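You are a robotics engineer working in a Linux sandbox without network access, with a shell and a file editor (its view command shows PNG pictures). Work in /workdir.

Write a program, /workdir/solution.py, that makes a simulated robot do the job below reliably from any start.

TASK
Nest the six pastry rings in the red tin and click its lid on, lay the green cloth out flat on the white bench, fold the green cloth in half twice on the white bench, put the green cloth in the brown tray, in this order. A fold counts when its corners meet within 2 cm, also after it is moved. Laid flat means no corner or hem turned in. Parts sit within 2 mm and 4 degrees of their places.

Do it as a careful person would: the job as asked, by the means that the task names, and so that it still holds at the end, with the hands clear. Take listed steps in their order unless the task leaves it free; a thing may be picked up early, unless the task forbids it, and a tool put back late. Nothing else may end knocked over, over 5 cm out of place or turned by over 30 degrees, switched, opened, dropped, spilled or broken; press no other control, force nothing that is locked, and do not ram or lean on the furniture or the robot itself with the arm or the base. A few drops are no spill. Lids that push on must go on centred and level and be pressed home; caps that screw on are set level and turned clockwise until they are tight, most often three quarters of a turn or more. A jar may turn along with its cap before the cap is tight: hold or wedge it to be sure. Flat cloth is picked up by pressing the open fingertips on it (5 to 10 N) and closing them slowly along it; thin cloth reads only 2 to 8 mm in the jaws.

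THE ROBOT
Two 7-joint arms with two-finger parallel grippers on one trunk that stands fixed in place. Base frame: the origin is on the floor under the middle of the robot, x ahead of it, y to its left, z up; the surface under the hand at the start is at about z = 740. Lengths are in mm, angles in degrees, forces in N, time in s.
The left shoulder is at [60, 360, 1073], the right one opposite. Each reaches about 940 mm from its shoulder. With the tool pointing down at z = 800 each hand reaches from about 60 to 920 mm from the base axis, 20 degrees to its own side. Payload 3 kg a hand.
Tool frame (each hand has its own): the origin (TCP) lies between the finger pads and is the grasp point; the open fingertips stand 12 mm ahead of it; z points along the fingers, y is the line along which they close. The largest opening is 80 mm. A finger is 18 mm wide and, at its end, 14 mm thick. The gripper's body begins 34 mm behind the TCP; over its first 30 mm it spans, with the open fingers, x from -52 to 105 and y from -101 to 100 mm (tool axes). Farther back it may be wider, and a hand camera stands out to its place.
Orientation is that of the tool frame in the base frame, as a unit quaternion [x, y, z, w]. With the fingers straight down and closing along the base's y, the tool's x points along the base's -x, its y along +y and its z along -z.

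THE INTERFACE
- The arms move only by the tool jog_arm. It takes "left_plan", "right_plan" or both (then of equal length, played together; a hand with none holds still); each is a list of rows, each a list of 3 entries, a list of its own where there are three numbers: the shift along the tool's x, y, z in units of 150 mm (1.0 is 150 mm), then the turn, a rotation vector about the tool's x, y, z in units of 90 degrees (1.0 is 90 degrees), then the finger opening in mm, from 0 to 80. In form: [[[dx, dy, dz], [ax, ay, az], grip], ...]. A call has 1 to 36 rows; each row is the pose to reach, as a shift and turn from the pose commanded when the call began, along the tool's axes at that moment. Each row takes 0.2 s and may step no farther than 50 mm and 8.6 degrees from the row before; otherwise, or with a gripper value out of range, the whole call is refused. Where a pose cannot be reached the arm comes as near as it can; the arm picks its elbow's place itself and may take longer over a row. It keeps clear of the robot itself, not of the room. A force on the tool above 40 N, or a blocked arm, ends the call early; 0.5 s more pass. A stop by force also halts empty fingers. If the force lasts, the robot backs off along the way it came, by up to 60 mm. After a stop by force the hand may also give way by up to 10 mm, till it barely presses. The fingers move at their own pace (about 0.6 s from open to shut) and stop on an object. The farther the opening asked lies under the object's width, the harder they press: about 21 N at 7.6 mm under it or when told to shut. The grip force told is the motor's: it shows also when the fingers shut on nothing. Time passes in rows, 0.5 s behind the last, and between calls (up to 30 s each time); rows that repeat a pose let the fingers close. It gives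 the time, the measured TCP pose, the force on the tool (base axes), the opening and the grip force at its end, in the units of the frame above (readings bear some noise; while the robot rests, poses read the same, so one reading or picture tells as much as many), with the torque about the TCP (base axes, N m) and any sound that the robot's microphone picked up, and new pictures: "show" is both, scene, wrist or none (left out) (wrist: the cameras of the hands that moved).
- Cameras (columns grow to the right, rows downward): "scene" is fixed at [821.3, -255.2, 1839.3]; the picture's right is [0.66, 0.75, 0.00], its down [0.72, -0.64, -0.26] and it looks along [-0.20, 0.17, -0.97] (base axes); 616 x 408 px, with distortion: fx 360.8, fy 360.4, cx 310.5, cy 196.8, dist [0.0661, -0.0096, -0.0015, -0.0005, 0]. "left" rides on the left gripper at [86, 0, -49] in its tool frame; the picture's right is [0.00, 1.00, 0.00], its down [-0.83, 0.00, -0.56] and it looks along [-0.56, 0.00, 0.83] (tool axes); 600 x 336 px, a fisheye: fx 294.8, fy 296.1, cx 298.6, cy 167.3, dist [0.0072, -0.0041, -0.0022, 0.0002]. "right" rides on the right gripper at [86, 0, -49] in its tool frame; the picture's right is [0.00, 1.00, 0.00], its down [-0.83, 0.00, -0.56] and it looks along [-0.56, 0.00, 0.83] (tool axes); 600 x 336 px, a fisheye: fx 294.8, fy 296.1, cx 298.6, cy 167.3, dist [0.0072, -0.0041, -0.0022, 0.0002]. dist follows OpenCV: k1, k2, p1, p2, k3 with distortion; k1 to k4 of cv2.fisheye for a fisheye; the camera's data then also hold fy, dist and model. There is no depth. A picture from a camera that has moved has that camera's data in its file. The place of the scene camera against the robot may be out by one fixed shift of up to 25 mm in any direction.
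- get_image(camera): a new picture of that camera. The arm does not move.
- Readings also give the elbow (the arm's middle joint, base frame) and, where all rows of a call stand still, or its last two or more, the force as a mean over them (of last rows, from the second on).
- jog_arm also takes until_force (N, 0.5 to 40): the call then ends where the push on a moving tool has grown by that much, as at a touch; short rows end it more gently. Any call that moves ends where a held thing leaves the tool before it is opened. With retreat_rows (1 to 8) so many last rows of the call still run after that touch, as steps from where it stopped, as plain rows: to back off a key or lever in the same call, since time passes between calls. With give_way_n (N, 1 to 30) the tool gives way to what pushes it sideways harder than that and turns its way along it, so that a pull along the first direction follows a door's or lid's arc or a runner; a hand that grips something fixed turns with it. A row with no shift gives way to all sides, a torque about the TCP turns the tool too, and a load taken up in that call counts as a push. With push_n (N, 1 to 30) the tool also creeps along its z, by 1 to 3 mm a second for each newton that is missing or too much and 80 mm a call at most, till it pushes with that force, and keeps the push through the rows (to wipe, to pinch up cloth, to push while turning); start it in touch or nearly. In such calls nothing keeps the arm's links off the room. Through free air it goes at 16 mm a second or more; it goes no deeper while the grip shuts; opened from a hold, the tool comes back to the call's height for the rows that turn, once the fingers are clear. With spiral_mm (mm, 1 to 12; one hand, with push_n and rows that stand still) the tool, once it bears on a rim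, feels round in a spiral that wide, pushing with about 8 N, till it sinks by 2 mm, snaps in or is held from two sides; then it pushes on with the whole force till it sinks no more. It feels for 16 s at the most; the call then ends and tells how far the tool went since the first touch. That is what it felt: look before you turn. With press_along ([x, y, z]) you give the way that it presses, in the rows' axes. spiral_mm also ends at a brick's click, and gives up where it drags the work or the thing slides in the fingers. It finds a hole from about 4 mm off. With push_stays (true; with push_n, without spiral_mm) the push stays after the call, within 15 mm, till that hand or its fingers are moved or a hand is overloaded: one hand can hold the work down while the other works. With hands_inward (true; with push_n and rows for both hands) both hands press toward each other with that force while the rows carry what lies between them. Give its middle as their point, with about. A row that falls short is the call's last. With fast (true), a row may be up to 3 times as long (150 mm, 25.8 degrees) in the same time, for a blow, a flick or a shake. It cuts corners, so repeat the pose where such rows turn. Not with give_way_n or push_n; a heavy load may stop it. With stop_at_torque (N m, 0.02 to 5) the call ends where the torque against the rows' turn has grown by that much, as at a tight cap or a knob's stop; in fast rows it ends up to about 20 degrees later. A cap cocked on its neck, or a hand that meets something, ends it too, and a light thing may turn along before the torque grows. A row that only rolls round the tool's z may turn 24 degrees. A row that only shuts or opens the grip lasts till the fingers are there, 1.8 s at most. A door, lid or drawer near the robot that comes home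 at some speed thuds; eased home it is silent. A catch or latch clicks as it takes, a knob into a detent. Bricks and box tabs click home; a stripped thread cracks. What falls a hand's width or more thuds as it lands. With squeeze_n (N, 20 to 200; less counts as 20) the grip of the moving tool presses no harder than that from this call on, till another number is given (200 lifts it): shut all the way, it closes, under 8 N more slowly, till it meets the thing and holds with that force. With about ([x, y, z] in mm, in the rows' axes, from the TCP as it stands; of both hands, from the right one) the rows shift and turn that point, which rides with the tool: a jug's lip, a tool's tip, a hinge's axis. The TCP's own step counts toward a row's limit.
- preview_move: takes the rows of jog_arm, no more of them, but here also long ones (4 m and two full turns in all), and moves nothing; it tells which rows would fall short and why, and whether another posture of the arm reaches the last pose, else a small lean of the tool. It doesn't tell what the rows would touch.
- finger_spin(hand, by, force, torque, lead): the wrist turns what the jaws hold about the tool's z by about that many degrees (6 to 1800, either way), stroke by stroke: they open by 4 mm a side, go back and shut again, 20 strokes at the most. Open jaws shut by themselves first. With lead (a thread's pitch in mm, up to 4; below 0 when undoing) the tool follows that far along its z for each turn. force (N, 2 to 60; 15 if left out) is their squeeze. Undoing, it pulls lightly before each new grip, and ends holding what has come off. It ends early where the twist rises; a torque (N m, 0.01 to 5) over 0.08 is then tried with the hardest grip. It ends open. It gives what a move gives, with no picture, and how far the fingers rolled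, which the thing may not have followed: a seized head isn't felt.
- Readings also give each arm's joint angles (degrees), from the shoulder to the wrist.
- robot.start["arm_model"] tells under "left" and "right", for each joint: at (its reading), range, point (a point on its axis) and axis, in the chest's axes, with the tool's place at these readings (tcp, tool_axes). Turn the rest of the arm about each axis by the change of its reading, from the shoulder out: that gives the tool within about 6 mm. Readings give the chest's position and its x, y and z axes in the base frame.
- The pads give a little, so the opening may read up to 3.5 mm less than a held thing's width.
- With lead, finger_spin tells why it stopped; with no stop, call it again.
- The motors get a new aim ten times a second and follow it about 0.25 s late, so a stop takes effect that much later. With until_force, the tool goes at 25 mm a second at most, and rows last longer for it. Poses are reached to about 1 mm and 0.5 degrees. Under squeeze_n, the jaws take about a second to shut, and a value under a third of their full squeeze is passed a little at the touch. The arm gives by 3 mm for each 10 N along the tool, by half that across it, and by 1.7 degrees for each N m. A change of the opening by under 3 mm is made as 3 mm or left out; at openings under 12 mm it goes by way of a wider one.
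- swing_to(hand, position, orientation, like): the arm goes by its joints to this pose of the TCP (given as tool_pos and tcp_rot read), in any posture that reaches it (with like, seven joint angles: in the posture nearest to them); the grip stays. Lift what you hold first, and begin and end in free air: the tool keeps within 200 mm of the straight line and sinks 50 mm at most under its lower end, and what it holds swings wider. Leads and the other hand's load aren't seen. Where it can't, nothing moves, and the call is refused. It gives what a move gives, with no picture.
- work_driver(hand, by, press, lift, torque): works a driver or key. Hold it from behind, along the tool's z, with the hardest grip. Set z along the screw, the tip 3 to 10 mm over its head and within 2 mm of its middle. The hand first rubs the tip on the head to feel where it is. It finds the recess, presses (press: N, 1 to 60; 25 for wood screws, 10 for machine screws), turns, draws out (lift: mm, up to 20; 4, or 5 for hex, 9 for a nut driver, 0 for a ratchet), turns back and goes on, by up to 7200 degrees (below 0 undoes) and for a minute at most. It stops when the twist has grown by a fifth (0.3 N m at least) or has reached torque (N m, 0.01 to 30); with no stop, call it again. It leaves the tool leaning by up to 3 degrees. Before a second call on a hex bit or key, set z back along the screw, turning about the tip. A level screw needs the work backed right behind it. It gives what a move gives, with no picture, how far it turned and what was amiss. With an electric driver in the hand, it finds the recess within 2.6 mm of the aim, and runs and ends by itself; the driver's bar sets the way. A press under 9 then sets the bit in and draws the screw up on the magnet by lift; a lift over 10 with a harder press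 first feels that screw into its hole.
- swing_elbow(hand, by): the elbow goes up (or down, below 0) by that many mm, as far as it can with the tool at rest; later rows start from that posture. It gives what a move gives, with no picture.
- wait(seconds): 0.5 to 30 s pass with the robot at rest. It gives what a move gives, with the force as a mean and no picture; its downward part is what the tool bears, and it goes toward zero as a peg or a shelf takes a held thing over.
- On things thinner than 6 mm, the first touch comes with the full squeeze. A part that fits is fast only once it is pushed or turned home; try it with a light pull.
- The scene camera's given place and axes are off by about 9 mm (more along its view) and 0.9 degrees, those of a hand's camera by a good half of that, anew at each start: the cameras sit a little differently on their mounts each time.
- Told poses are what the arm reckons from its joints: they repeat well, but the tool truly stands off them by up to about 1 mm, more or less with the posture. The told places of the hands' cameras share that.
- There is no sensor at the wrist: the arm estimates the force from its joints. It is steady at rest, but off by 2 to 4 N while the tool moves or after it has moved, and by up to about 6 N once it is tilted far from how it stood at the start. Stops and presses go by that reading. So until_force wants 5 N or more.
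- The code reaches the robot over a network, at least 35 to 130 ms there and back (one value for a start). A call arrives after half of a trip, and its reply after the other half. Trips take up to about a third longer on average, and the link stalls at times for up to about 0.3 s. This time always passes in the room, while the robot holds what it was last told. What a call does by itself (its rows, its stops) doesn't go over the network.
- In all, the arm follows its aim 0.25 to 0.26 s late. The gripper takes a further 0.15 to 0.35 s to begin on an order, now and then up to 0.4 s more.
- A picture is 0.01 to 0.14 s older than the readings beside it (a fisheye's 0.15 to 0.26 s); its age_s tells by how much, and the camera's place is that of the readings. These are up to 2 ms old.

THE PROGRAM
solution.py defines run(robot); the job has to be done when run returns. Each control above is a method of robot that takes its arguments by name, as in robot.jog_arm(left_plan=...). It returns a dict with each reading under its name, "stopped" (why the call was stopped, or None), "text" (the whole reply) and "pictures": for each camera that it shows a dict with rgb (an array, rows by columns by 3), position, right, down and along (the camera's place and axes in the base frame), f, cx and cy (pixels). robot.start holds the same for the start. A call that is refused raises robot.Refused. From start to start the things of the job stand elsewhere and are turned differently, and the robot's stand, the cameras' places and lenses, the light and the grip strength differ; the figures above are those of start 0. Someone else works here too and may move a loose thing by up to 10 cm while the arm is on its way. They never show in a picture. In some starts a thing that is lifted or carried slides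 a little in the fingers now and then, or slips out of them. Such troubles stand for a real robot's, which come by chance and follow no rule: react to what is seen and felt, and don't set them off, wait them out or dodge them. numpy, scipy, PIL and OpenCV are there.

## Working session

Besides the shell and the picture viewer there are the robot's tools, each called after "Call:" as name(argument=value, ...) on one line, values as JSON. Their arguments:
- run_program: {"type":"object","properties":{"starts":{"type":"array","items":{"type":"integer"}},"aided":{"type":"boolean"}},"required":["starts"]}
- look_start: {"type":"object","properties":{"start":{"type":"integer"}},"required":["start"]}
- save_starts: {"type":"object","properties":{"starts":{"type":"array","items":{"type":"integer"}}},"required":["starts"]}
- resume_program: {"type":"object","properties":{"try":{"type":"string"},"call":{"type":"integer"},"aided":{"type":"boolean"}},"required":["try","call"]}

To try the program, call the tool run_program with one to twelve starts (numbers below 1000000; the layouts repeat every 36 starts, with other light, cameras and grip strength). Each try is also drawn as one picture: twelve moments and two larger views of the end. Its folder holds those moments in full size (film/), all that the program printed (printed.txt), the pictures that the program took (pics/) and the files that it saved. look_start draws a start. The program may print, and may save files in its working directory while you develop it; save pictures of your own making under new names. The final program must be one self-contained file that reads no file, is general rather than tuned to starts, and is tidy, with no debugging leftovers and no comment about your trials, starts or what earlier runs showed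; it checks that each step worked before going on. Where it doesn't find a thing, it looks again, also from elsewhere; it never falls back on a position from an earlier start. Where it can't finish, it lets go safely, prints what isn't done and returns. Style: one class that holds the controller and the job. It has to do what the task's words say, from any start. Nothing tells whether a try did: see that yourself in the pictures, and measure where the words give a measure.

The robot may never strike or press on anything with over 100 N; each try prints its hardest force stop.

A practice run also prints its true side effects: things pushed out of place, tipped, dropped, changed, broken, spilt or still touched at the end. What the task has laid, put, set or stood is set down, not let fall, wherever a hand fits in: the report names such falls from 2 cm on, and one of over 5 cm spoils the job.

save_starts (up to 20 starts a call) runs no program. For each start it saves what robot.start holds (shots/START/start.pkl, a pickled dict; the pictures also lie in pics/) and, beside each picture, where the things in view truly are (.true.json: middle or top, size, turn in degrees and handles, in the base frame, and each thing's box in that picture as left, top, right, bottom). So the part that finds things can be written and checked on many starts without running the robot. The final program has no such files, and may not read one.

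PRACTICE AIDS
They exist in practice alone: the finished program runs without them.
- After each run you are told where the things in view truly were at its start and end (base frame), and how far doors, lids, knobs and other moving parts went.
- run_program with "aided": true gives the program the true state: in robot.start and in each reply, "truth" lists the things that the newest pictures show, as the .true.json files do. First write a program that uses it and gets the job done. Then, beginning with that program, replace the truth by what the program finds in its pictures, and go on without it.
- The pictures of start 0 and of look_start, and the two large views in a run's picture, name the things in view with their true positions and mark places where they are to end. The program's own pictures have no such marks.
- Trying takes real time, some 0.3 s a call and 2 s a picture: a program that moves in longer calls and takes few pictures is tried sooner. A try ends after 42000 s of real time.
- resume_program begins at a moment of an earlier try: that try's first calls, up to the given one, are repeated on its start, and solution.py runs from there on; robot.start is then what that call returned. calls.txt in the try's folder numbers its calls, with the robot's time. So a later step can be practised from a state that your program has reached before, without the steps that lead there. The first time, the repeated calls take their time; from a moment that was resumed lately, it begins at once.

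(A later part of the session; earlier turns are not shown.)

```bash
cd /workdir && cat src/60_cloth.py
```

```text
    # ------------------------------------------------------------ seeing the cloth

    def cloth_outline(self, shots):
        """The cloth's outline in some pictures, and the points at which their view cuts it off."""
        mask, seen = colour_map(shots, "cloth")
        mask[:, int(to_cells([0, self.left_edge - 15])[0]):] = 0
        points = border(mask)
        if points is None:
            return None, []
        clear = cv2.erode(seen.astype(np.uint8), disc(9)).astype(np.float32)
        return points, points[sample(clear, to_cells(points)) < 0.5]

    def see_cloth(self, height=450.0):
        """The whole outline of the cloth as it lies, with the hands off it."""
        spots = [self.cloth] + [self.work + [dx, dy] for dy in (0, -350, 300) for dx in (-100, 150)]
        for xy in spots:
            shots = []
            for _ in range(4):
                hand = RIGHT if xy[1] < 130 else LEFT
                self.park(OTHER[hand])
                self.grip[hand] = 80.0
                shots.append(self.look_from(hand, self.view_pose(hand, xy, height)))
                points, cut = self.cloth_outline(shots)
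                if points is None:
                    break
                self.cloth = points.mean(axis=0)
                if not len(cut) or len(shots) == 4:
                    return points
                xy = (self.cloth + nearest(cut, cut.mean(axis=0))) / 2
        raise Failed("the cloth is not found")

    def is_free(self, xy):
        """Whether fingers can press here: on the bench, clear of the tin and of the tray's rim."""
        return (xy[0] > self.near_edge + 10 and abs(depth_in(self.tray.corners, xy)) > 28
                and np.linalg.norm(xy - self.places["tin"][:2]) > 90)

    # ------------------------------------------------------------ handling the cloth

    def lean(self, hand, pose):
        """This pose, leaning no more than the arm's reach calls for."""
        pivot = across(direction(self.bearing(hand, pose)))
        poses = [turned(pose, pivot, -angle) for angle in (0, 8, 16, 24, 32, 40, -10, -20)]
        return max((pose for pose in poses if pose is poses[0] or underside(pose) > BENCH_Z + 14),
                   key=lambda pose: min(self.slack(hand, pose), 18))

    def pinch_pose(self, hand, xy, yaw, best_tilt=0.0):
        """A pose within reach that has both fingertips on the bench, either side of a line along the yaw."""
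        middle = self.bearing(hand, xy) - SIDE[hand] * 45
        yaw = middle + wrap(yaw - middle)
        return max((pose_at(xy, PRESS_Z, yaw, tilt) for tilt in (best_tilt, 0, 8, -8, 16, -15, 24)),
                   key=lambda pose: min(self.slack(hand, pose), self.slack(hand, raised(pose, 840)), 10))

    def corner_pose(self, hand, corner):
        return self.pinch_pose(hand, corner.tip + CORNER_DEPTH * corner.inward, heading(corner.inward))

    def pair_poses(self, pair):
        poses = {}
        for hand, toe in ((LEFT, pair.left_toe), (RIGHT, pair.right_toe)):
            xy = np.array(pair[:2]) + SIDE[hand] * pair.span / 2 * direction(pair.line)
            pose = pose_at(xy, pair.z, pair.line - 90 - SIDE[hand] * toe, splay(pair.span))
            poses[hand] = turned(pose, direction(pair.line), pair.pitch)
        return poses

    def as_held(self, like):
        """A pair like this one, but placed where the hands are."""
        left, right = self.pose(LEFT)[:3], self.pose(RIGHT)[:3]
        return Pair(*(left + right) / 2, heading(left - right), np.linalg.norm((left - right)[:2]), *like[5:])

    def rub(self, openings, ways=None, force=7.5):
        """Presses the fingertips on the cloth and takes them slowly along it to these openings.

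        Given a level direction for each, the hands follow it by half of what their fingers close,
        so that the rest of the cloth stays where it is.
        """
        def plan(hand):
            now = min(self.gap(hand), 80)
            gaps = [self.grip[hand]] * 3 + [*np.linspace(now, openings[hand], count)] + [openings[hand]] * 2
            way = np.r_[ways[hand] if ways else (0, 0), 0] @ tool_axes(self.pose(hand)) / 300
            return [[(way * (max(now, 4) - max(before, 4))).tolist(), [0, 0, 0], float(gap)]
                    for before, gap in zip([now] * 4 + gaps[3:], gaps)]

        for _ in range(4):
            count = 2 + int(max(abs(self.gap(hand) - openings[hand]) for hand in openings) / (4 if ways else 9))
            self.jog({hand: plan(hand) for hand in openings}, push_n=force)
            if not self.state["stopped"]:
                break
            self.grip.update({hand: min(self.gap(hand), 80) for hand in openings})
        self.grip.update(openings)

    def touch_down(self, poses):
        """From above these poses, sets the open fingertips on the cloth."""
        def descend(height, **options):
            return self.move({hand: [raised(pose, PRESS_Z + height)] for hand, pose in poses.items()}, **options)

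        if not descend(34, speed=150, dwell=2):
            raise Failed("the hands did not get to the cloth")
        if descend(12, until_force=8):
            descend(-4, speed=10, until_force=5)

    def pinch(self, poses, ways=None):
        self.touch_down(poses)
        self.rub({hand: 0.0 for hand in poses}, ways, 10.0 if ways else 7.5)
        if not all(LEAST_GAP < self.gap(hand) < 25 for hand in poses):
            self.move({hand: [shifted(self.pose(hand), 6 * UP)] for hand in poses}, speed=40)
            self.fingers(poses, 20, 40, 40)
            self.lift_hands(poses)
            raise Failed("a pinch missed the cloth")

    def pinch_with(self, hand, pose, clear=830.0):
        self.grip[hand] = CORNER_OPENING
        self.travel(hand, raised(pose, clear), z=clear)
        self.pinch({hand: pose})

    def hover(self, poses, points, openings):
        """Takes both hands above these poses, checks that the cloth still has this outline, and gives their pictures."""
        apart = 70 * unit((poses[LEFT] - poses[RIGHT])[:2])
        for hand in sorted(HANDS, key=lambda hand: SIDE[hand] * self.pose(hand)[1]):
            self.grip[hand] = openings[hand]
            self.travel(hand, self.lean(hand, raised(shifted(poses[hand], SIDE[hand] * apart), 880)))
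        self.move({hand: [raised(pose, 840)] for hand, pose in poses.items()}, dwell=2)
        shots = {hand: self.shoot(hand) for hand in HANDS}
        if any(has_moved(shot, points) for shot in shots.values()):
            raise Failed("the cloth has been moved")
        return shots

    def lift_hands(self, hands, by=70.0):
        self.move({hand: [self.lean(hand, shifted(self.pose(hand), by * UP))] for hand in hands}, speed=120)

    def check_hold(self, hands, arrived=True):
        if min(self.gap(hand) for hand in hands) < LEAST_GAP:
            raise Failed("the cloth slipped")
        if not arrived:
            raise Failed("the hands were held up")

    def move_pair(self, *pairs, **options):
        """Takes both hands through some pairs of poses; tells whether they got there."""
        stations = [self.as_held(pairs[0])]
        for pair in pairs:
            count = 1 + int(abs(pair.line - stations[-1].line) / 12)
            stations += [Pair(*row) for row in np.linspace(stations[-1], pair, count + 1)[1:]]
        poses = [self.pair_poses(station) for station in stations[1:]]
        return self.move({hand: [self.lean(hand, pose[hand]) for pose in poses] for hand in HANDS}, **options)

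    def carry_cloth(self, *pairs, stops=False, **options):
        self.check_hold(HANDS, self.move_pair(*pairs, **options) or stops)

    def stretch(self, pair, slack=25.0):
        """Goes to a pair's place and pulls the cloth taut, up to its span; gives the span then."""
        self.carry_cloth(pair._replace(span=min(self.as_held(pair).span, pair.span) - slack), dwell=2)
        self.carry_cloth(pair, speed=60, until_force=6, stops=True)
        return self.as_held(pair).span

    def lay(self, end, way, hang, run_up=95.0, floor=BENCH_Z):
        """Lays down what hangs this far from both hands, which go forward (1) or back (-1) to the end."""
        def before(distance, height, pitch=0.0):
            x, y = np.array(end[:2]) - way * distance * direction(end.line - 90)
            return end._replace(x=x, y=y, z=floor + height, pitch=pitch)

        self.carry_cloth(before(hang + run_up, hang + 45), speed=180, dwell=4)
        self.carry_cloth(before(hang + run_up, hang + run_up / 4), before(hang - 55, hang - 42),
                         before(30, 45, end.pitch), before(0, TIP + 10, end.pitch), speed=120, dwell=1)
        self.cloth = np.array(before(hang / 2, 0)[:2])

    def smooth_corners(self, under=0.0, stroke=14.0):
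        """Lets go of two corners, with so much cloth under them, and strokes them outward."""
        poses = {hand: shifted(self.pinch_pose(hand, self.pose(hand)[:2], self.pose(hand)[3]), (1 + under) * UP)
                 for hand in HANDS}
        self.move({hand: [shifted(pose, 6 * UP), pose] for hand, pose in poses.items()}, speed=20)
        self.fingers(HANDS, 16, 32, 48, 48)
        self.move({hand: [shifted(pose, -stroke * direction(pose[3]))] for hand, pose in poses.items()}, speed=30)
        self.lift_hands(HANDS)

    def put_down(self):
        """Lowers whatever cloth the hands hold onto the work place, and frees them."""
        hands = [hand for hand in HANDS if self.grip[hand] < 5 and self.gap(hand) > LEAST_GAP]
        empty = [hand for hand in HANDS if hand not in hands]
        if empty:
            self.fingers(empty, 40)
        if len(hands) == 1:
            self.park(empty[0])
        if hands:
            poses = {hand: self.pose(hand) for hand in hands}
            shift = self.work - np.mean([pose[:2] for pose in poses.values()], axis=0)
            top = max(900, *(pose[2] for pose in poses.values()))
            self.move({hand: [self.lean(hand, pose_at(pose[:2] + by, z, pose[3]))
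                              for by, z in ((0, top), (shift, top), (shift, 790))] for hand, pose in poses.items()})
            self.fingers(hands, 40, 40)
            self.cloth = self.work
        low = [hand for hand in HANDS if self.pose(hand)[2] < SAFE_Z]
        if low:
            self.lift_hands(low, 90)

    # ------------------------------------------------------------ spreading the cloth

    def trail(self, hand, length):
        """Hangs the cloth from a hand and lays its lower end out on the bench; gives where that should be."""
        side, middle = SIDE[hand], np.array([min(self.work[0], 580), np.clip(self.work[1], -35, 35)])

        def at(offset, height):
            return self.lean(hand, pose_at(middle + [0, side * offset], BENCH_Z + height, -side * 80))

        here = self.pose(hand)
        self.check_hold([hand], self.go(hand, self.lean(hand, raised(here, max(here[2], 860))),
                                        at(-150, length + 20), dwell=4))
        self.check_hold([hand], self.go(hand, at(20, length - 130), at(0.93 * length - 150, 0.31 * length)))
        return middle - [0, side * 70]

    def take_tail(self, hand):
        """The other hand trails the cloth; this one pinches its free end, which is a corner."""
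        length, away = DIAGONAL, np.array([0.0, SIDE[hand]])
        for _ in range(3):
            self.park(hand)
            expected = self.trail(OTHER[hand], length)
            self.grip[hand] = 80.0
            points = self.cloth_outline([self.look_from(hand, self.view_pose(hand, expected, 330))])[0]
            short = 300 if points is None else expected @ away - (points @ away).max()
            if short < 150:
                break
            length -= 0.7 * short
        else:
            raise Failed("the end of the cloth is not found")
        tip = points[np.argmax(points @ away)]
        ends = [corner for corner in find_corners(points) if (tip - corner.tip) @ away < 25
                and corner.inward @ away < -0.3] or [SimpleNamespace(tip=tip, inward=-away, flaw=0)]
        self.pinch_with(hand, self.corner_pose(hand, min(ends, key=lambda corner: corner.flaw - corner.tip @ away / 2)))

    def take_anywhere(self, points, attempt):
        """Pinches the cloth at what looks most like a corner, later elsewhere; gives the hand."""
        middle = points.mean(axis=0)
        corners = sorted(find_corners(points), key=lambda corner: 4 * corner.flaw - np.linalg.norm(corner.tip - middle))
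        spots = [(corner.tip + CORNER_DEPTH * corner.inward, heading(corner.inward)) for corner in corners[:3]]
        spots += [(xy, 0.0) for xy in (middle, *(points[::40] + middle) / 2) if depth_in(points, xy) > 20]
        options = []
        for xy, yaw in spots:
            hand = RIGHT if xy[1] < 40 else LEFT
            pose = max((self.pinch_pose(hand, xy, yaw + turn) for turn in (0, 180)),
                       key=lambda pose: min(self.slack(hand, pose), 40))
            if self.is_free(xy) and self.slack(hand, pose) > 5:
                options.append((hand, pose))
        if not options:
            raise Failed("the cloth is out of reach")
        hand, pose = options[attempt % len(options)]
        self.park(OTHER[hand])
        self.pinch_with(hand, pose, clear=860)
        return hand

    def lay_by_diagonal(self, hand):
        """From any hold, finds two opposite corners and lays the cloth down folded between them."""
        end = Pair(self.work[0] - 150, self.work[1], 0.0, 90.0, DIAGONAL)
        for turn in range(4):
            hand = OTHER[hand]
            self.take_tail(hand)
            if turn:
                span = self.stretch(end._replace(x=self.work[0] + 100, z=BENCH_Z + 350))
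                if span > DIAGONAL - 55:
                    self.lay(end._replace(span=span - 10), -1, 295)
                    return self.smooth_corners()
            pose = self.pose(OTHER[hand])
            beside = self.pose(hand)[:2] - [0, SIDE[hand] * 300]
            self.go(OTHER[hand], self.lean(OTHER[hand], pose_at(beside, self.pose(hand)[2] + 90, pose[3])))
            self.fingers([OTHER[hand]], 20, 40, 40)
            self.lift_hands([OTHER[hand]])
        raise Failed("the cloth is tangled")

    def choose_edge(self, points):
        """The long edge with the cleanest corners that no other layer lies across, or None."""
        edges = [edge for edge in long_edges(points) if edge.clean.flaw < 14 and all(
            self.is_free(pose[:2]) and self.slack(hand, pose) > 3
            for hand, pose in ((hand, self.corner_pose(hand, edge.corners[hand])) for hand in HANDS))]
        open_edges = [edge for edge in edges if edge.overhang < 30 or edge.seam is None]
        if open_edges and area(points) > 0.6 * LENGTH * BREADTH:
            return min(open_edges, key=lambda edge: edge.flaw)
        edges = sorted((edge for edge in edges if edge.seam is not None), key=lambda edge: edge.flaw)[:2]
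        if not edges or area(points) < 0.4 * LENGTH * BREADTH:
            return None
        spot = np.mean([edge.seam + 30 * edge.along for edge in edges], axis=0)
        hand = RIGHT if spot[1] < 60 else LEFT
        self.park(OTHER[hand])
        shots = [self.look_from(hand, self.view_pose(hand, spot, 170, yaw)) for yaw in (0, -SIDE[hand] * 165)]
        for edge in edges:
            edge.contrast = sum(seam_contrast(shot, edge.seam, edge.along) for shot in shots)
        edge = max(edges, key=lambda edge: edge.contrast)
        return edge if len(edges) > 1 or edge.contrast > 0.08 or edge.overhang < 70 else None

    def lay_by_edge(self, edge, points):
        """Hangs the cloth from the corners of a long edge and lays it out, the same side up."""
        poses = {hand: self.corner_pose(hand, edge.corners[hand]) for hand in HANDS}
        self.hover(poses, points, dict.fromkeys(HANDS, CORNER_OPENING))
        self.pinch(poses)
        self.lift_hands(HANDS, 90)
        hang = BREADTH - 42
        toe = 90 + 45 * edge.way
        end = Pair(self.work[0] + edge.way * (BREADTH / 2 - INSET), self.work[1], 0.0, 90.0, LENGTH, toe, toe)
        span = self.stretch(end._replace(x=self.work[0] - edge.way * 100, z=BENCH_Z + hang + 60))
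        self.lay(end._replace(span=span - 6), edge.way, hang)
        self.smooth_corners()

    def spread(self):
        """Works on the cloth until it lies flat; gives its outline."""
        in_a_row = misses = 0
        for _ in range(20):
            points = self.see_cloth()
            if lies_flat(points) and abs(fit_rectangle(points).axis) > 65:
                return points
            try:
                edge = self.choose_edge(points) if in_a_row < 5 else None
                in_a_row = 0 if edge is None else in_a_row + 1
                if edge is None:
                    self.lay_by_diagonal(self.take_anywhere(points, misses))
                else:
                    self.lay_by_edge(edge, points)
            except Failed:
                misses += 1
                self.put_down()
        raise Failed("the cloth does not come to lie flat")
```

```bash
cd /workdir && cat src/30_control.py src/70_fold.py src/50_room.py
```

```text
class Job:
    """The robot's controller and the job."""

    def __init__(self, robot):
        self.robot = robot
        self.state = robot.start
        chest = np.array(self.state["chest position"])
        self.shoulder = {h: chest + self.state["arm_model"][h]["point"][0] for h in HANDS}
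        self.grip = {hand: 80.0 for hand in HANDS}
        self.mount = {hand: np.zeros(7) for hand in HANDS}
        self.tint = {}
        self.places = {}
        self.nested = []
        self.pile = np.zeros((0, 2))
        self.load = {hand: None for hand in HANDS}
        self.hold = np.zeros(3)
        self.off_centre = {hand: 0.0 for hand in HANDS}
        self.tin_bias = 0.0
        self.snapped = False
        self.near_edge = self.left_edge = None
        self.work = self.cloth = self.tray = self.tray_home = None

    # ------------------------------------------------------------ arms

    def pose(self, hand):
        """The hand's pose, with its yaw unwound as far as the wrist is."""
        position = np.array(self.state[hand + "_tool_pos"], float)
        axes = Rotation.from_quat(self.state[hand + "_tcp_rot"]).as_matrix()
        yaw, tilt, roll = Rotation.from_matrix(axes @ DOWN).as_euler("ZYX", degrees=True)
        wound = self.bearing(hand, position) + SIDE[hand] * self.state[hand + "_joint angles"][6]
        return np.r_[position, wound + wrap(yaw - wound), tilt, roll]

    def gap(self, hand):
        return self.state[hand + "_finger_gap"]

    def bearing(self, hand, xy):
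        return heading(xy[:2] - self.shoulder[hand][:2])

    def slack(self, hand, pose):
        """How far a pose lies within the arm's reach and the wrist's range; below 0, outside."""
        axis = tool_axes(pose)[:, 2]
        wrist = pose[:3] - 207 * axis - self.shoulder[hand]
        depth = wrist @ axis
        span = np.hypot(np.linalg.norm(wrist - depth * axis) - 88, depth)
        twist = SIDE[hand] * (pose[3] - self.bearing(hand, pose))
        return min(712 - span, span - 245, 2 * (twist + 192), 2 * (102 - twist))

    def path_slack(self, hand, poses):
        return min(self.slack(hand, a + (b - a) * t) for a, b in zip(poses, poses[1:])
                   for t in np.linspace(0, 1, 9)[1:])

    def move(self, paths, speed=220.0, dwell=0, **options):
        """Takes hands through lists of poses together; tells whether they got there."""
        poses = {hand: [self.pose(hand)] for hand in paths}
        for goals in zip(*paths.values()):
            steps = [goal - poses[hand][-1] for hand, goal in zip(paths, goals)]
            count = int(np.ceil(max(max(np.linalg.norm(step[:3]) / min(0.2 * speed, 48),
                                        (np.linalg.norm(step[3:5]) + abs(step[5])) / 8, 1e-3)
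                                    for step in steps)))
            for hand, step in zip(paths, steps):
                start = poses[hand][-1]
                poses[hand] += [start + step * (i + 1) / count for i in range(count)]
        poses = {hand: rows[1:] + rows[-1:] * dwell for hand, rows in poses.items()}
        for first in range(0, max(len(next(iter(poses.values()))) - 1, 1), 35):
            chunk = {hand: rows[first:first + 36] for hand, rows in poses.items()}
            self.jog({hand: self.rows(hand, rows) for hand, rows in chunk.items()}, **options)
            if self.state["stopped"] or any(np.linalg.norm(self.pose(hand)[:3] - rows[-1][:3]) > 16
                                            for hand, rows in chunk.items()):
                return False
        return True

    def rows(self, hand, poses):
        here = self.pose(hand)
        axes = tool_axes(here)
        return [[((pose[:3] - here[:3]) @ axes / 150).tolist(),
                 (Rotation.from_matrix(axes.T @ tool_axes(pose)).as_rotvec(degrees=True) / 90).tolist(),
                 self.grip[hand]] for pose in poses]

    def jog(self, plans, **options):
        try:
            self.state = self.robot.jog_arm(**{h + "_plan": rows for h, rows in plans.items()}, **options)
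        except self.robot.Refused as refusal:
            raise Failed(f"a move was refused: {refusal}") from refusal
        self.snapped |= any(line.startswith("heard") and ("snap" in line or "click" in line)
                            for line in self.state["text"].splitlines())

    def go(self, hand, *poses, **options):
        return self.move({hand: poses}, **options)

    def settle(self, hand, pose):
        """Goes to a pose close by, as exactly as the arm can."""
        for _ in range(3):
            self.go(hand, pose, speed=120, dwell=1)
            if np.linalg.norm(self.pose(hand)[:2] - pose[:2]) < 0.4:
                break

    def fingers(self, hands, *openings, **options):
        """Takes the fingers through these openings while the hands stand still."""
        openings = [float(np.clip(opening, 0, 80)) for opening in openings]
        self.jog({hand: [[[0, 0, 0], [0, 0, 0], opening] for opening in openings] for hand in hands},
                 **options)
        self.grip.update({hand: openings[-1] for hand in hands})

    def route(self, hand, start, goal, z):
        """Poses that lead from start to goal at the height z or above, within reach."""
        ends = [raised(start, max(start[2], z)), raised(goal, max(goal[2], z))]
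        routes = [ends]
        bearings = [self.bearing(hand, end) for end in ends]
        for radius in (560, 460, 660):
            easy = [np.r_[self.shoulder[hand][:2] + radius * direction(bearing), end[2:]]
                    for bearing, end in zip(bearings, ends)]
            routes.append([ends[0], *easy, ends[1]])
        return max(routes, key=lambda poses: min(self.path_slack(hand, poses), 0)) + [goal]

    def travel(self, hand, goal, z=SAFE_Z, **options):
        poses = self.route(hand, self.pose(hand), goal, z)
        moving = [b for a, b in zip([self.pose(hand)] + poses, poses) if np.abs(b - a).max() > 1]
        return self.go(hand, *(moving or [goal]), **options)

    def park(self, hand):
        """Takes a hand out of the other's way."""
        rest = pose_at([400, SIDE[hand] * 470], 1060)
        if np.linalg.norm(self.pose(hand) - rest) > 10:
            self.travel(hand, rest)
            self.straighten(hand)

    def straighten(self, hand):
        """Brings the elbow back on top if it has wandered off."""
        joints = self.state[hand + "_joint angles"]
        if abs(joints[2]) > 45 or abs(joints[4]) > 60:
            pose = self.pose(hand)
            bearing = self.bearing(hand, pose)
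            like = [-SIDE[hand] * bearing, 0, 0, 135, 0, 45, SIDE[hand] * (pose[3] - bearing)]
            try:
                self.state = self.robot.swing_to(
                    hand=hand, position=pose[:3].tolist(),
                    orientation=self.state[hand + "_tcp_rot"], like=[float(q) for q in like])
            except self.robot.Refused:
                pass

    # ------------------------------------------------------------ cameras

    def shoot(self, hand):
        picture = self.robot.get_image(camera=hand)["pictures"][hand]
        if hand not in self.tint:
            self.tint[hand] = bench_tint(picture["rgb"])
        return make_shot(picture, hand, self.pose(hand), self.gap(hand), self.tint[hand], self.mount[hand])

    def look_from(self, hand, pose, z=SAFE_Z):
        self.travel(hand, pose, z, dwell=3)
        return self.shoot(hand)

    def view_pose(self, hand, xy, height, yaw=0.0):
        """A pose within reach from which the camera, about this high, has xy in mid view."""
        for tilt in (30, 20, 10, 0, -10):
            pose = pose_at(xy, BENCH_Z, yaw, tilt)
            axes = tool_axes(pose)
            ray = axes @ unit([-0.5, 0.0, 0.866])
            pose[:3] += ray * height / ray[2] - axes @ CAMERA
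            if self.slack(hand, pose) > 15:
                return pose
        middle = self.shoulder[hand][:2] + 520 * direction(self.bearing(hand, pose))
        if np.linalg.norm(middle - xy) < 30:
            return pose_at(middle, 1000, 0, 20)
        return self.view_pose(hand, xy + 30 * unit(middle - xy), height, yaw)

    # ------------------------------------------------------------ folding and stowing the cloth

    def end_poses(self, tips, line, grips, taking):
        """Poses on the bench at the corners of an end: open to take it, or shut to lay it there."""
        tilt, poses = splay(np.linalg.norm(tips[LEFT] - tips[RIGHT]) - 30), {}
        for hand, grip in grips.items():
            inside, pitch = grip.taking if taking else grip.leaving
            xy = tips[hand] + inside * direction(line - 90) + grip.side * inward(line, hand, 90)
            pose = turned(self.pinch_pose(hand, xy, heading(inward(line, hand, grip.toe)), tilt), direction(line), pitch)
            poses[hand] = shifted(pose, TIP * (UP + tool_axes(pose)[:, 2]) * [-1, -1, 0])
        return poses

    def take_end(self, points, line, grips, ways=None):
        """Pinches the rear end of the cloth at both corners and lifts it a little."""
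        tips, line = rear_corners(points, line)
        shots = self.hover(self.end_poses(tips, line, grips, True), points, {hand: grips[hand].opening for hand in HANDS})
        tips = {hand: corner_near(shots[hand], tips[hand], inward(line, hand), 25).tip for hand in HANDS}
        line = pair_between(tips[LEFT], tips[RIGHT], line).line
        self.pinch(self.end_poses(tips, line, grips, True), ways and dict.fromkeys(HANDS, direction(line - 90)))
        grasp = self.as_held(Pair(0, 0, 0, line, 0, grips[LEFT].toe, grips[RIGHT].toe))
        grasp = grasp._replace(span=grasp.span - (0 if ways else 5))
        self.carry_cloth(ahead(grasp, 15, PRESS_Z + 60), speed=100)
        return grasp

    def drape(self, hem, length, grips, shifts, guide):
        """Hangs the cloth from its held end, lays the other end down at a place and brings the held one over it.

        The held corners stay the same side up throughout, so that they come to lie flat.  Each is
        shifted, forward and to the left, against the corner under it.  The guide's corner counts most.
        """
        inside, half = grips[guide].leaving[0], length / 2
        hang = length - (42 if grips[guide].toe < 90 else inside - 8)
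        self.carry_cloth(ahead(hem, -75, BENCH_Z + hang + 45), speed=170, dwell=5)
        self.carry_cloth(ahead(hem, -75, BENCH_Z + hang + 23), ahead(hem, 90, BENCH_Z + hang - 44),
                         ahead(hem, half + 20, BENCH_Z + hang - half + 30), speed=120, dwell=3)
        tips = {hand: hem[:2] - (hem.span / 2 + grips[hand].side) * inward(hem.line, hand, 90) for hand in HANDS}

        def seen(hand, reach):
            return corner_near(self.shoot(hand), tips[hand], inward(hem.line, hand), reach, BENCH_Z + 3).tip

        def approach(*steps, **options):
            line = pair_between(tips[LEFT], tips[RIGHT], hem.line).line
            axes = np.array([direction(line - 90), direction(line)])
            poses = self.end_poses({hand: tips[hand] + shifts[hand] @ axes for hand in HANDS}, line, grips, False)
            apart = (poses[OTHER[guide]] - poses[guide])[:2]
            poses[OTHER[guide]][:2] = poses[guide][:2] + unit(apart) * min(np.linalg.norm(apart), hem.span + 1)
            paths = {hand: [shifted(pose, np.r_[distance * axes[0], height, SIDE[hand] * (grips[hand].toe - 90) * share])
                            for distance, height, share in steps] for hand, pose in poses.items()}
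            self.check_hold(HANDS, self.move({hand: [self.lean(hand, pose) if pose[2] > 810 else pose for pose in path]
                                              for hand, path in paths.items()}, **options))
            self.dbg()
            return axes[0]

        error, run = seen(guide, 70) - tips[guide], half - inside - 5
        tips = {hand: tips[hand] + error for hand in HANDS}
        approach((run, run + 5, 1), (run / 2, run / 2 + 12, 0.5), (15, 38, 0), speed=100, dwell=3)
        tips = {hand: seen(hand, 35) for hand in HANDS}
        approach((2, 26, 0), (0, 13, 0), speed=50, dwell=1)
        self.cloth = np.array(ahead(hem, half / 2, 0)[:2])
        return approach((0, 10, 0), dwell=1)

    def fold_first(self, points):
        """Folds the flat cloth by its left end, and lays it aslant so that both hands can take it again.

        At the end that is taken next, the lower layer is left a margin for a finger to stand on.
        """
        grips = dict.fromkeys(HANDS, ONE_LAYER)
        grasp = self.take_end(points, 0.0, grips)
        hem = grasp._replace(x=max(self.near_edge + 142, 560), y=min(self.left_edge - 330, 230), line=45.0)
        self.drape(hem, LENGTH, grips, {LEFT: [2, MARGIN], RIGHT: [9, MARGIN]}, RIGHT)
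        self.smooth_corners(LAYER, 8)

    def fold_second(self, points):
        """Folds the halved cloth by its nearer end, and lays it with its crease away from the robot."""
        grips = {LEFT: OPEN_SIDE, RIGHT: CREASE_SIDE}
        grasp = self.take_end(points, 135.0, grips, True)
        hem = grasp._replace(x=max(self.near_edge + 45, 420), y=0.0, line=90.0)
        forward = self.drape(hem, BREADTH, grips, {LEFT: [-19, 16], RIGHT: [-12, 16]}, LEFT)
        for force in (6, 15):
            self.fingers(HANDS, 0, 0, 0, 0, push_n=force)
        self.dbg()
        self.rub({hand: grip.opening + 4 for hand, grip in grips.items()}, dict.fromkeys(HANDS, forward), 25)
        self.dbg()
        self.lift_hands(HANDS, 40)
        self.dbg()
        self.lift_hands(HANDS, 40)

    def stow(self, points):
        """Takes the folded cloth by its far crease and draws it over the rim into the tray, which stands beyond."""
        tips, line = rear_corners(points, 270.0)
        tips, line = {hand: tips[OTHER[hand]] for hand in HANDS}, line - 180
        opening, inside = 36.0, 25.0

        def at_crease():
            crease = pair_between(tips[LEFT], tips[RIGHT], line)
            return crease._replace(span=crease.span - 70, pitch=11.0)

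        shots = self.hover(self.pair_poses(ahead(at_crease(), opening / 2 - inside, 0)._replace(pitch=0)), points,
                           dict.fromkeys(HANDS, opening))
        tips = {hand: corner_near(shots[hand], tips[hand], inward(line + 180, OTHER[hand]), 25, BENCH_Z + 8).tip
                for hand in HANDS}
        self.pinch(self.pair_poses(ahead(at_crease(), opening / 2 - inside - 2, 0)),
                   dict.fromkeys(HANDS, -direction(line - 90)))
        grasp = ahead(at_crease(), -inside, 0)._replace(pitch=0)
        self.carry_cloth(ahead(grasp, 8, TRAY_RIM_Z + 35), speed=60)
        end = ahead(Pair(*self.tray.middle, 0.0, self.tray.axis, grasp.span), BREADTH / 4 - inside + 4, 0)
        self.carry_cloth(ahead(end, -120, TRAY_RIM_Z + 35), ahead(end, -50, TRAY_RIM_Z + 20),
                         ahead(end, 0, TRAY_RIM_Z + 8), speed=70, dwell=2)
        self.fingers(HANDS, 14, 26, 26)
        self.move({hand: [shifted(self.pose(hand), np.r_[12 * direction(end.line - 90), 8])] for hand in HANDS}, speed=40)
        self.lift_hands(HANDS)
        self.cloth = self.tray.middle

    # ------------------------------------------------------------ making room

    def slide_tin(self, xy):
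        """Takes the closed tin by its knob and shifts it, barely off the bench, without turning it."""
        for _ in range(6):
            hand, foot = self.tin_hand(), self.seat("lid")
            if np.linalg.norm(foot[:2] - xy) < 12:
                return
            self.park(OTHER[hand])
            grasps = [pose_at(foot, foot[2] + hold_height("lid"), self.bearing(hand, foot) + SIDE[hand] * twist, tilt)
                      for tilt in TILTS for twist in sorted(range(-180, 91, 15), key=abs)]
            grasp = max(grasps, key=lambda pose: min(8, self.slack(hand, self.close_view(hand, pose)), self.path_slack(
                hand, [shifted(pose, 50 * UP), pose, np.r_[xy, pose[2:]], np.r_[xy, pose[2] + 50, pose[3:]]])))
            self.grip[hand] = KNOB + 16
            fits = detect_round(self.look_from(hand, self.close_view(hand, grasp)), "lid", foot[2])
            if not fits:
                self.places["lid"] = self.places["tin"]
                self.find_again("lid")
            self.places["tin"] = np.r_[(fits[0].foot if fits else self.places["lid"])[:2], BENCH_Z]
            if fits and np.linalg.norm(fits[0].foot - foot) < 12:
                grasp[:2] = fits[0].foot[:2]
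                self.shift_tin(hand, grasp, xy)
        raise Failed("the tin could not be shifted")

    def shift_tin(self, hand, grasp, xy):
        self.go(hand, shifted(grasp, 45 * UP), shifted(grasp, 20 * UP), speed=150)
        try:
            self.grasp(hand, "lid", grasp, self.seat("lid"))
        except Failed:
            return self.release(hand)
        start = shifted(self.pose(hand), 2 * UP)
        goal = np.r_[xy, start[2:]]
        ease = np.r_[unit(goal - start)[:2], 0.0] * min(6, np.linalg.norm(goal - start) / 8)
        if self.go(hand, start, shifted(start, ease), shifted(start, 3 * ease), shifted(goal, -3 * ease),
                   shifted(goal, -ease), goal, speed=100):
            self.go(hand, shifted(goal, -5 * UP), until_force=6)
        self.places["tin"] = np.r_[self.pose(hand)[:2], BENCH_Z]
        return self.release(hand)

    def find_tray(self):
        """Looks for the tray, first where it was last seen."""
        spots = [(x, y) for y in (-420, -200) for x in (560, 420, 700)]
        self.grip[RIGHT] = 80.0
        for xy in ([] if self.tray is None else [self.tray.middle]) + spots:
            for _ in range(2):
                tray = detect_tray(self.look_from(RIGHT, self.view_pose(RIGHT, np.array(xy, float), 440)))
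                if tray is None:
                    break
                if np.linalg.norm(tray.middle - xy) < 70:
                    self.tray = tray
                    return
                xy = tray.middle
        raise Failed("the tray is not found")

    def slide_tray(self, xy, axis):
        """Takes the tray by a long rim and slides it to a place, with its long sides at this heading.

        It turns at the right end of the bench and goes to and from the middle on the far side.
        """
        self.park(LEFT)
        for _ in range(5):
            self.find_tray()
            start, goal = np.r_[self.tray.middle, self.tray.axis], np.r_[xy, axis]
            if np.linalg.norm(goal[:2] - start[:2]) < 10 and abs(goal[2] - start[2]) < 4:
                return
            right, left = sorted((start, goal), key=lambda place: place[1])
            bend = np.r_[left[0], right[1], left[2]] if left[1] - right[1] > 100 else (start + goal) / 2
            places = [start + share * (bend - start) for share in (0, 0.04, 0.15, 0.36, 0.57, 0.78, 0.95)]
            places += [bend + share * (goal - bend) for share in (0.05, 0.22, 0.43, 0.64, 0.85, 0.96, 1)]
            path = [pose_at(place[:2] + (TRAY[1] / 2 - 1) * across(direction(place[2])), TRAY_RIM_Z + 2, place[2])
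                    for place in places]
            self.grip[RIGHT] = 24.0
            self.travel(RIGHT, shifted(path[0], 24 * UP), z=830, dwell=2)
            if self.go(RIGHT, path[0], until_force=6):
                self.fingers([RIGHT], 0, 0)
                if self.gap(RIGHT) > LEAST_GAP and self.go(RIGHT, *path[1:], speed=100):
                    self.tray.middle = xy
                self.fingers([RIGHT], 16, 16)
            self.go(RIGHT, shifted(self.pose(RIGHT), 50 * UP), speed=150)
        raise Failed("the tray could not be slid")

    def make_room(self):
        """Chooses where on the bench to work on the cloth, and takes the tin out of the way."""
        self.park(LEFT)
        self.find_tray()
        self.tray_home = (self.tray.middle, self.tray.axis)
        self.work = np.array([max(self.near_edge + 190, 600), max(self.tray.corners[:, 1].max() + 345, 20)])
        self.cloth = self.work
        aside = np.array([730, self.left_edge - 80])
        if self.places["tin"][1] < aside[1] - 30 or self.places["tin"][0] < aside[0] - 100:
            self.slide_tin(aside)
```

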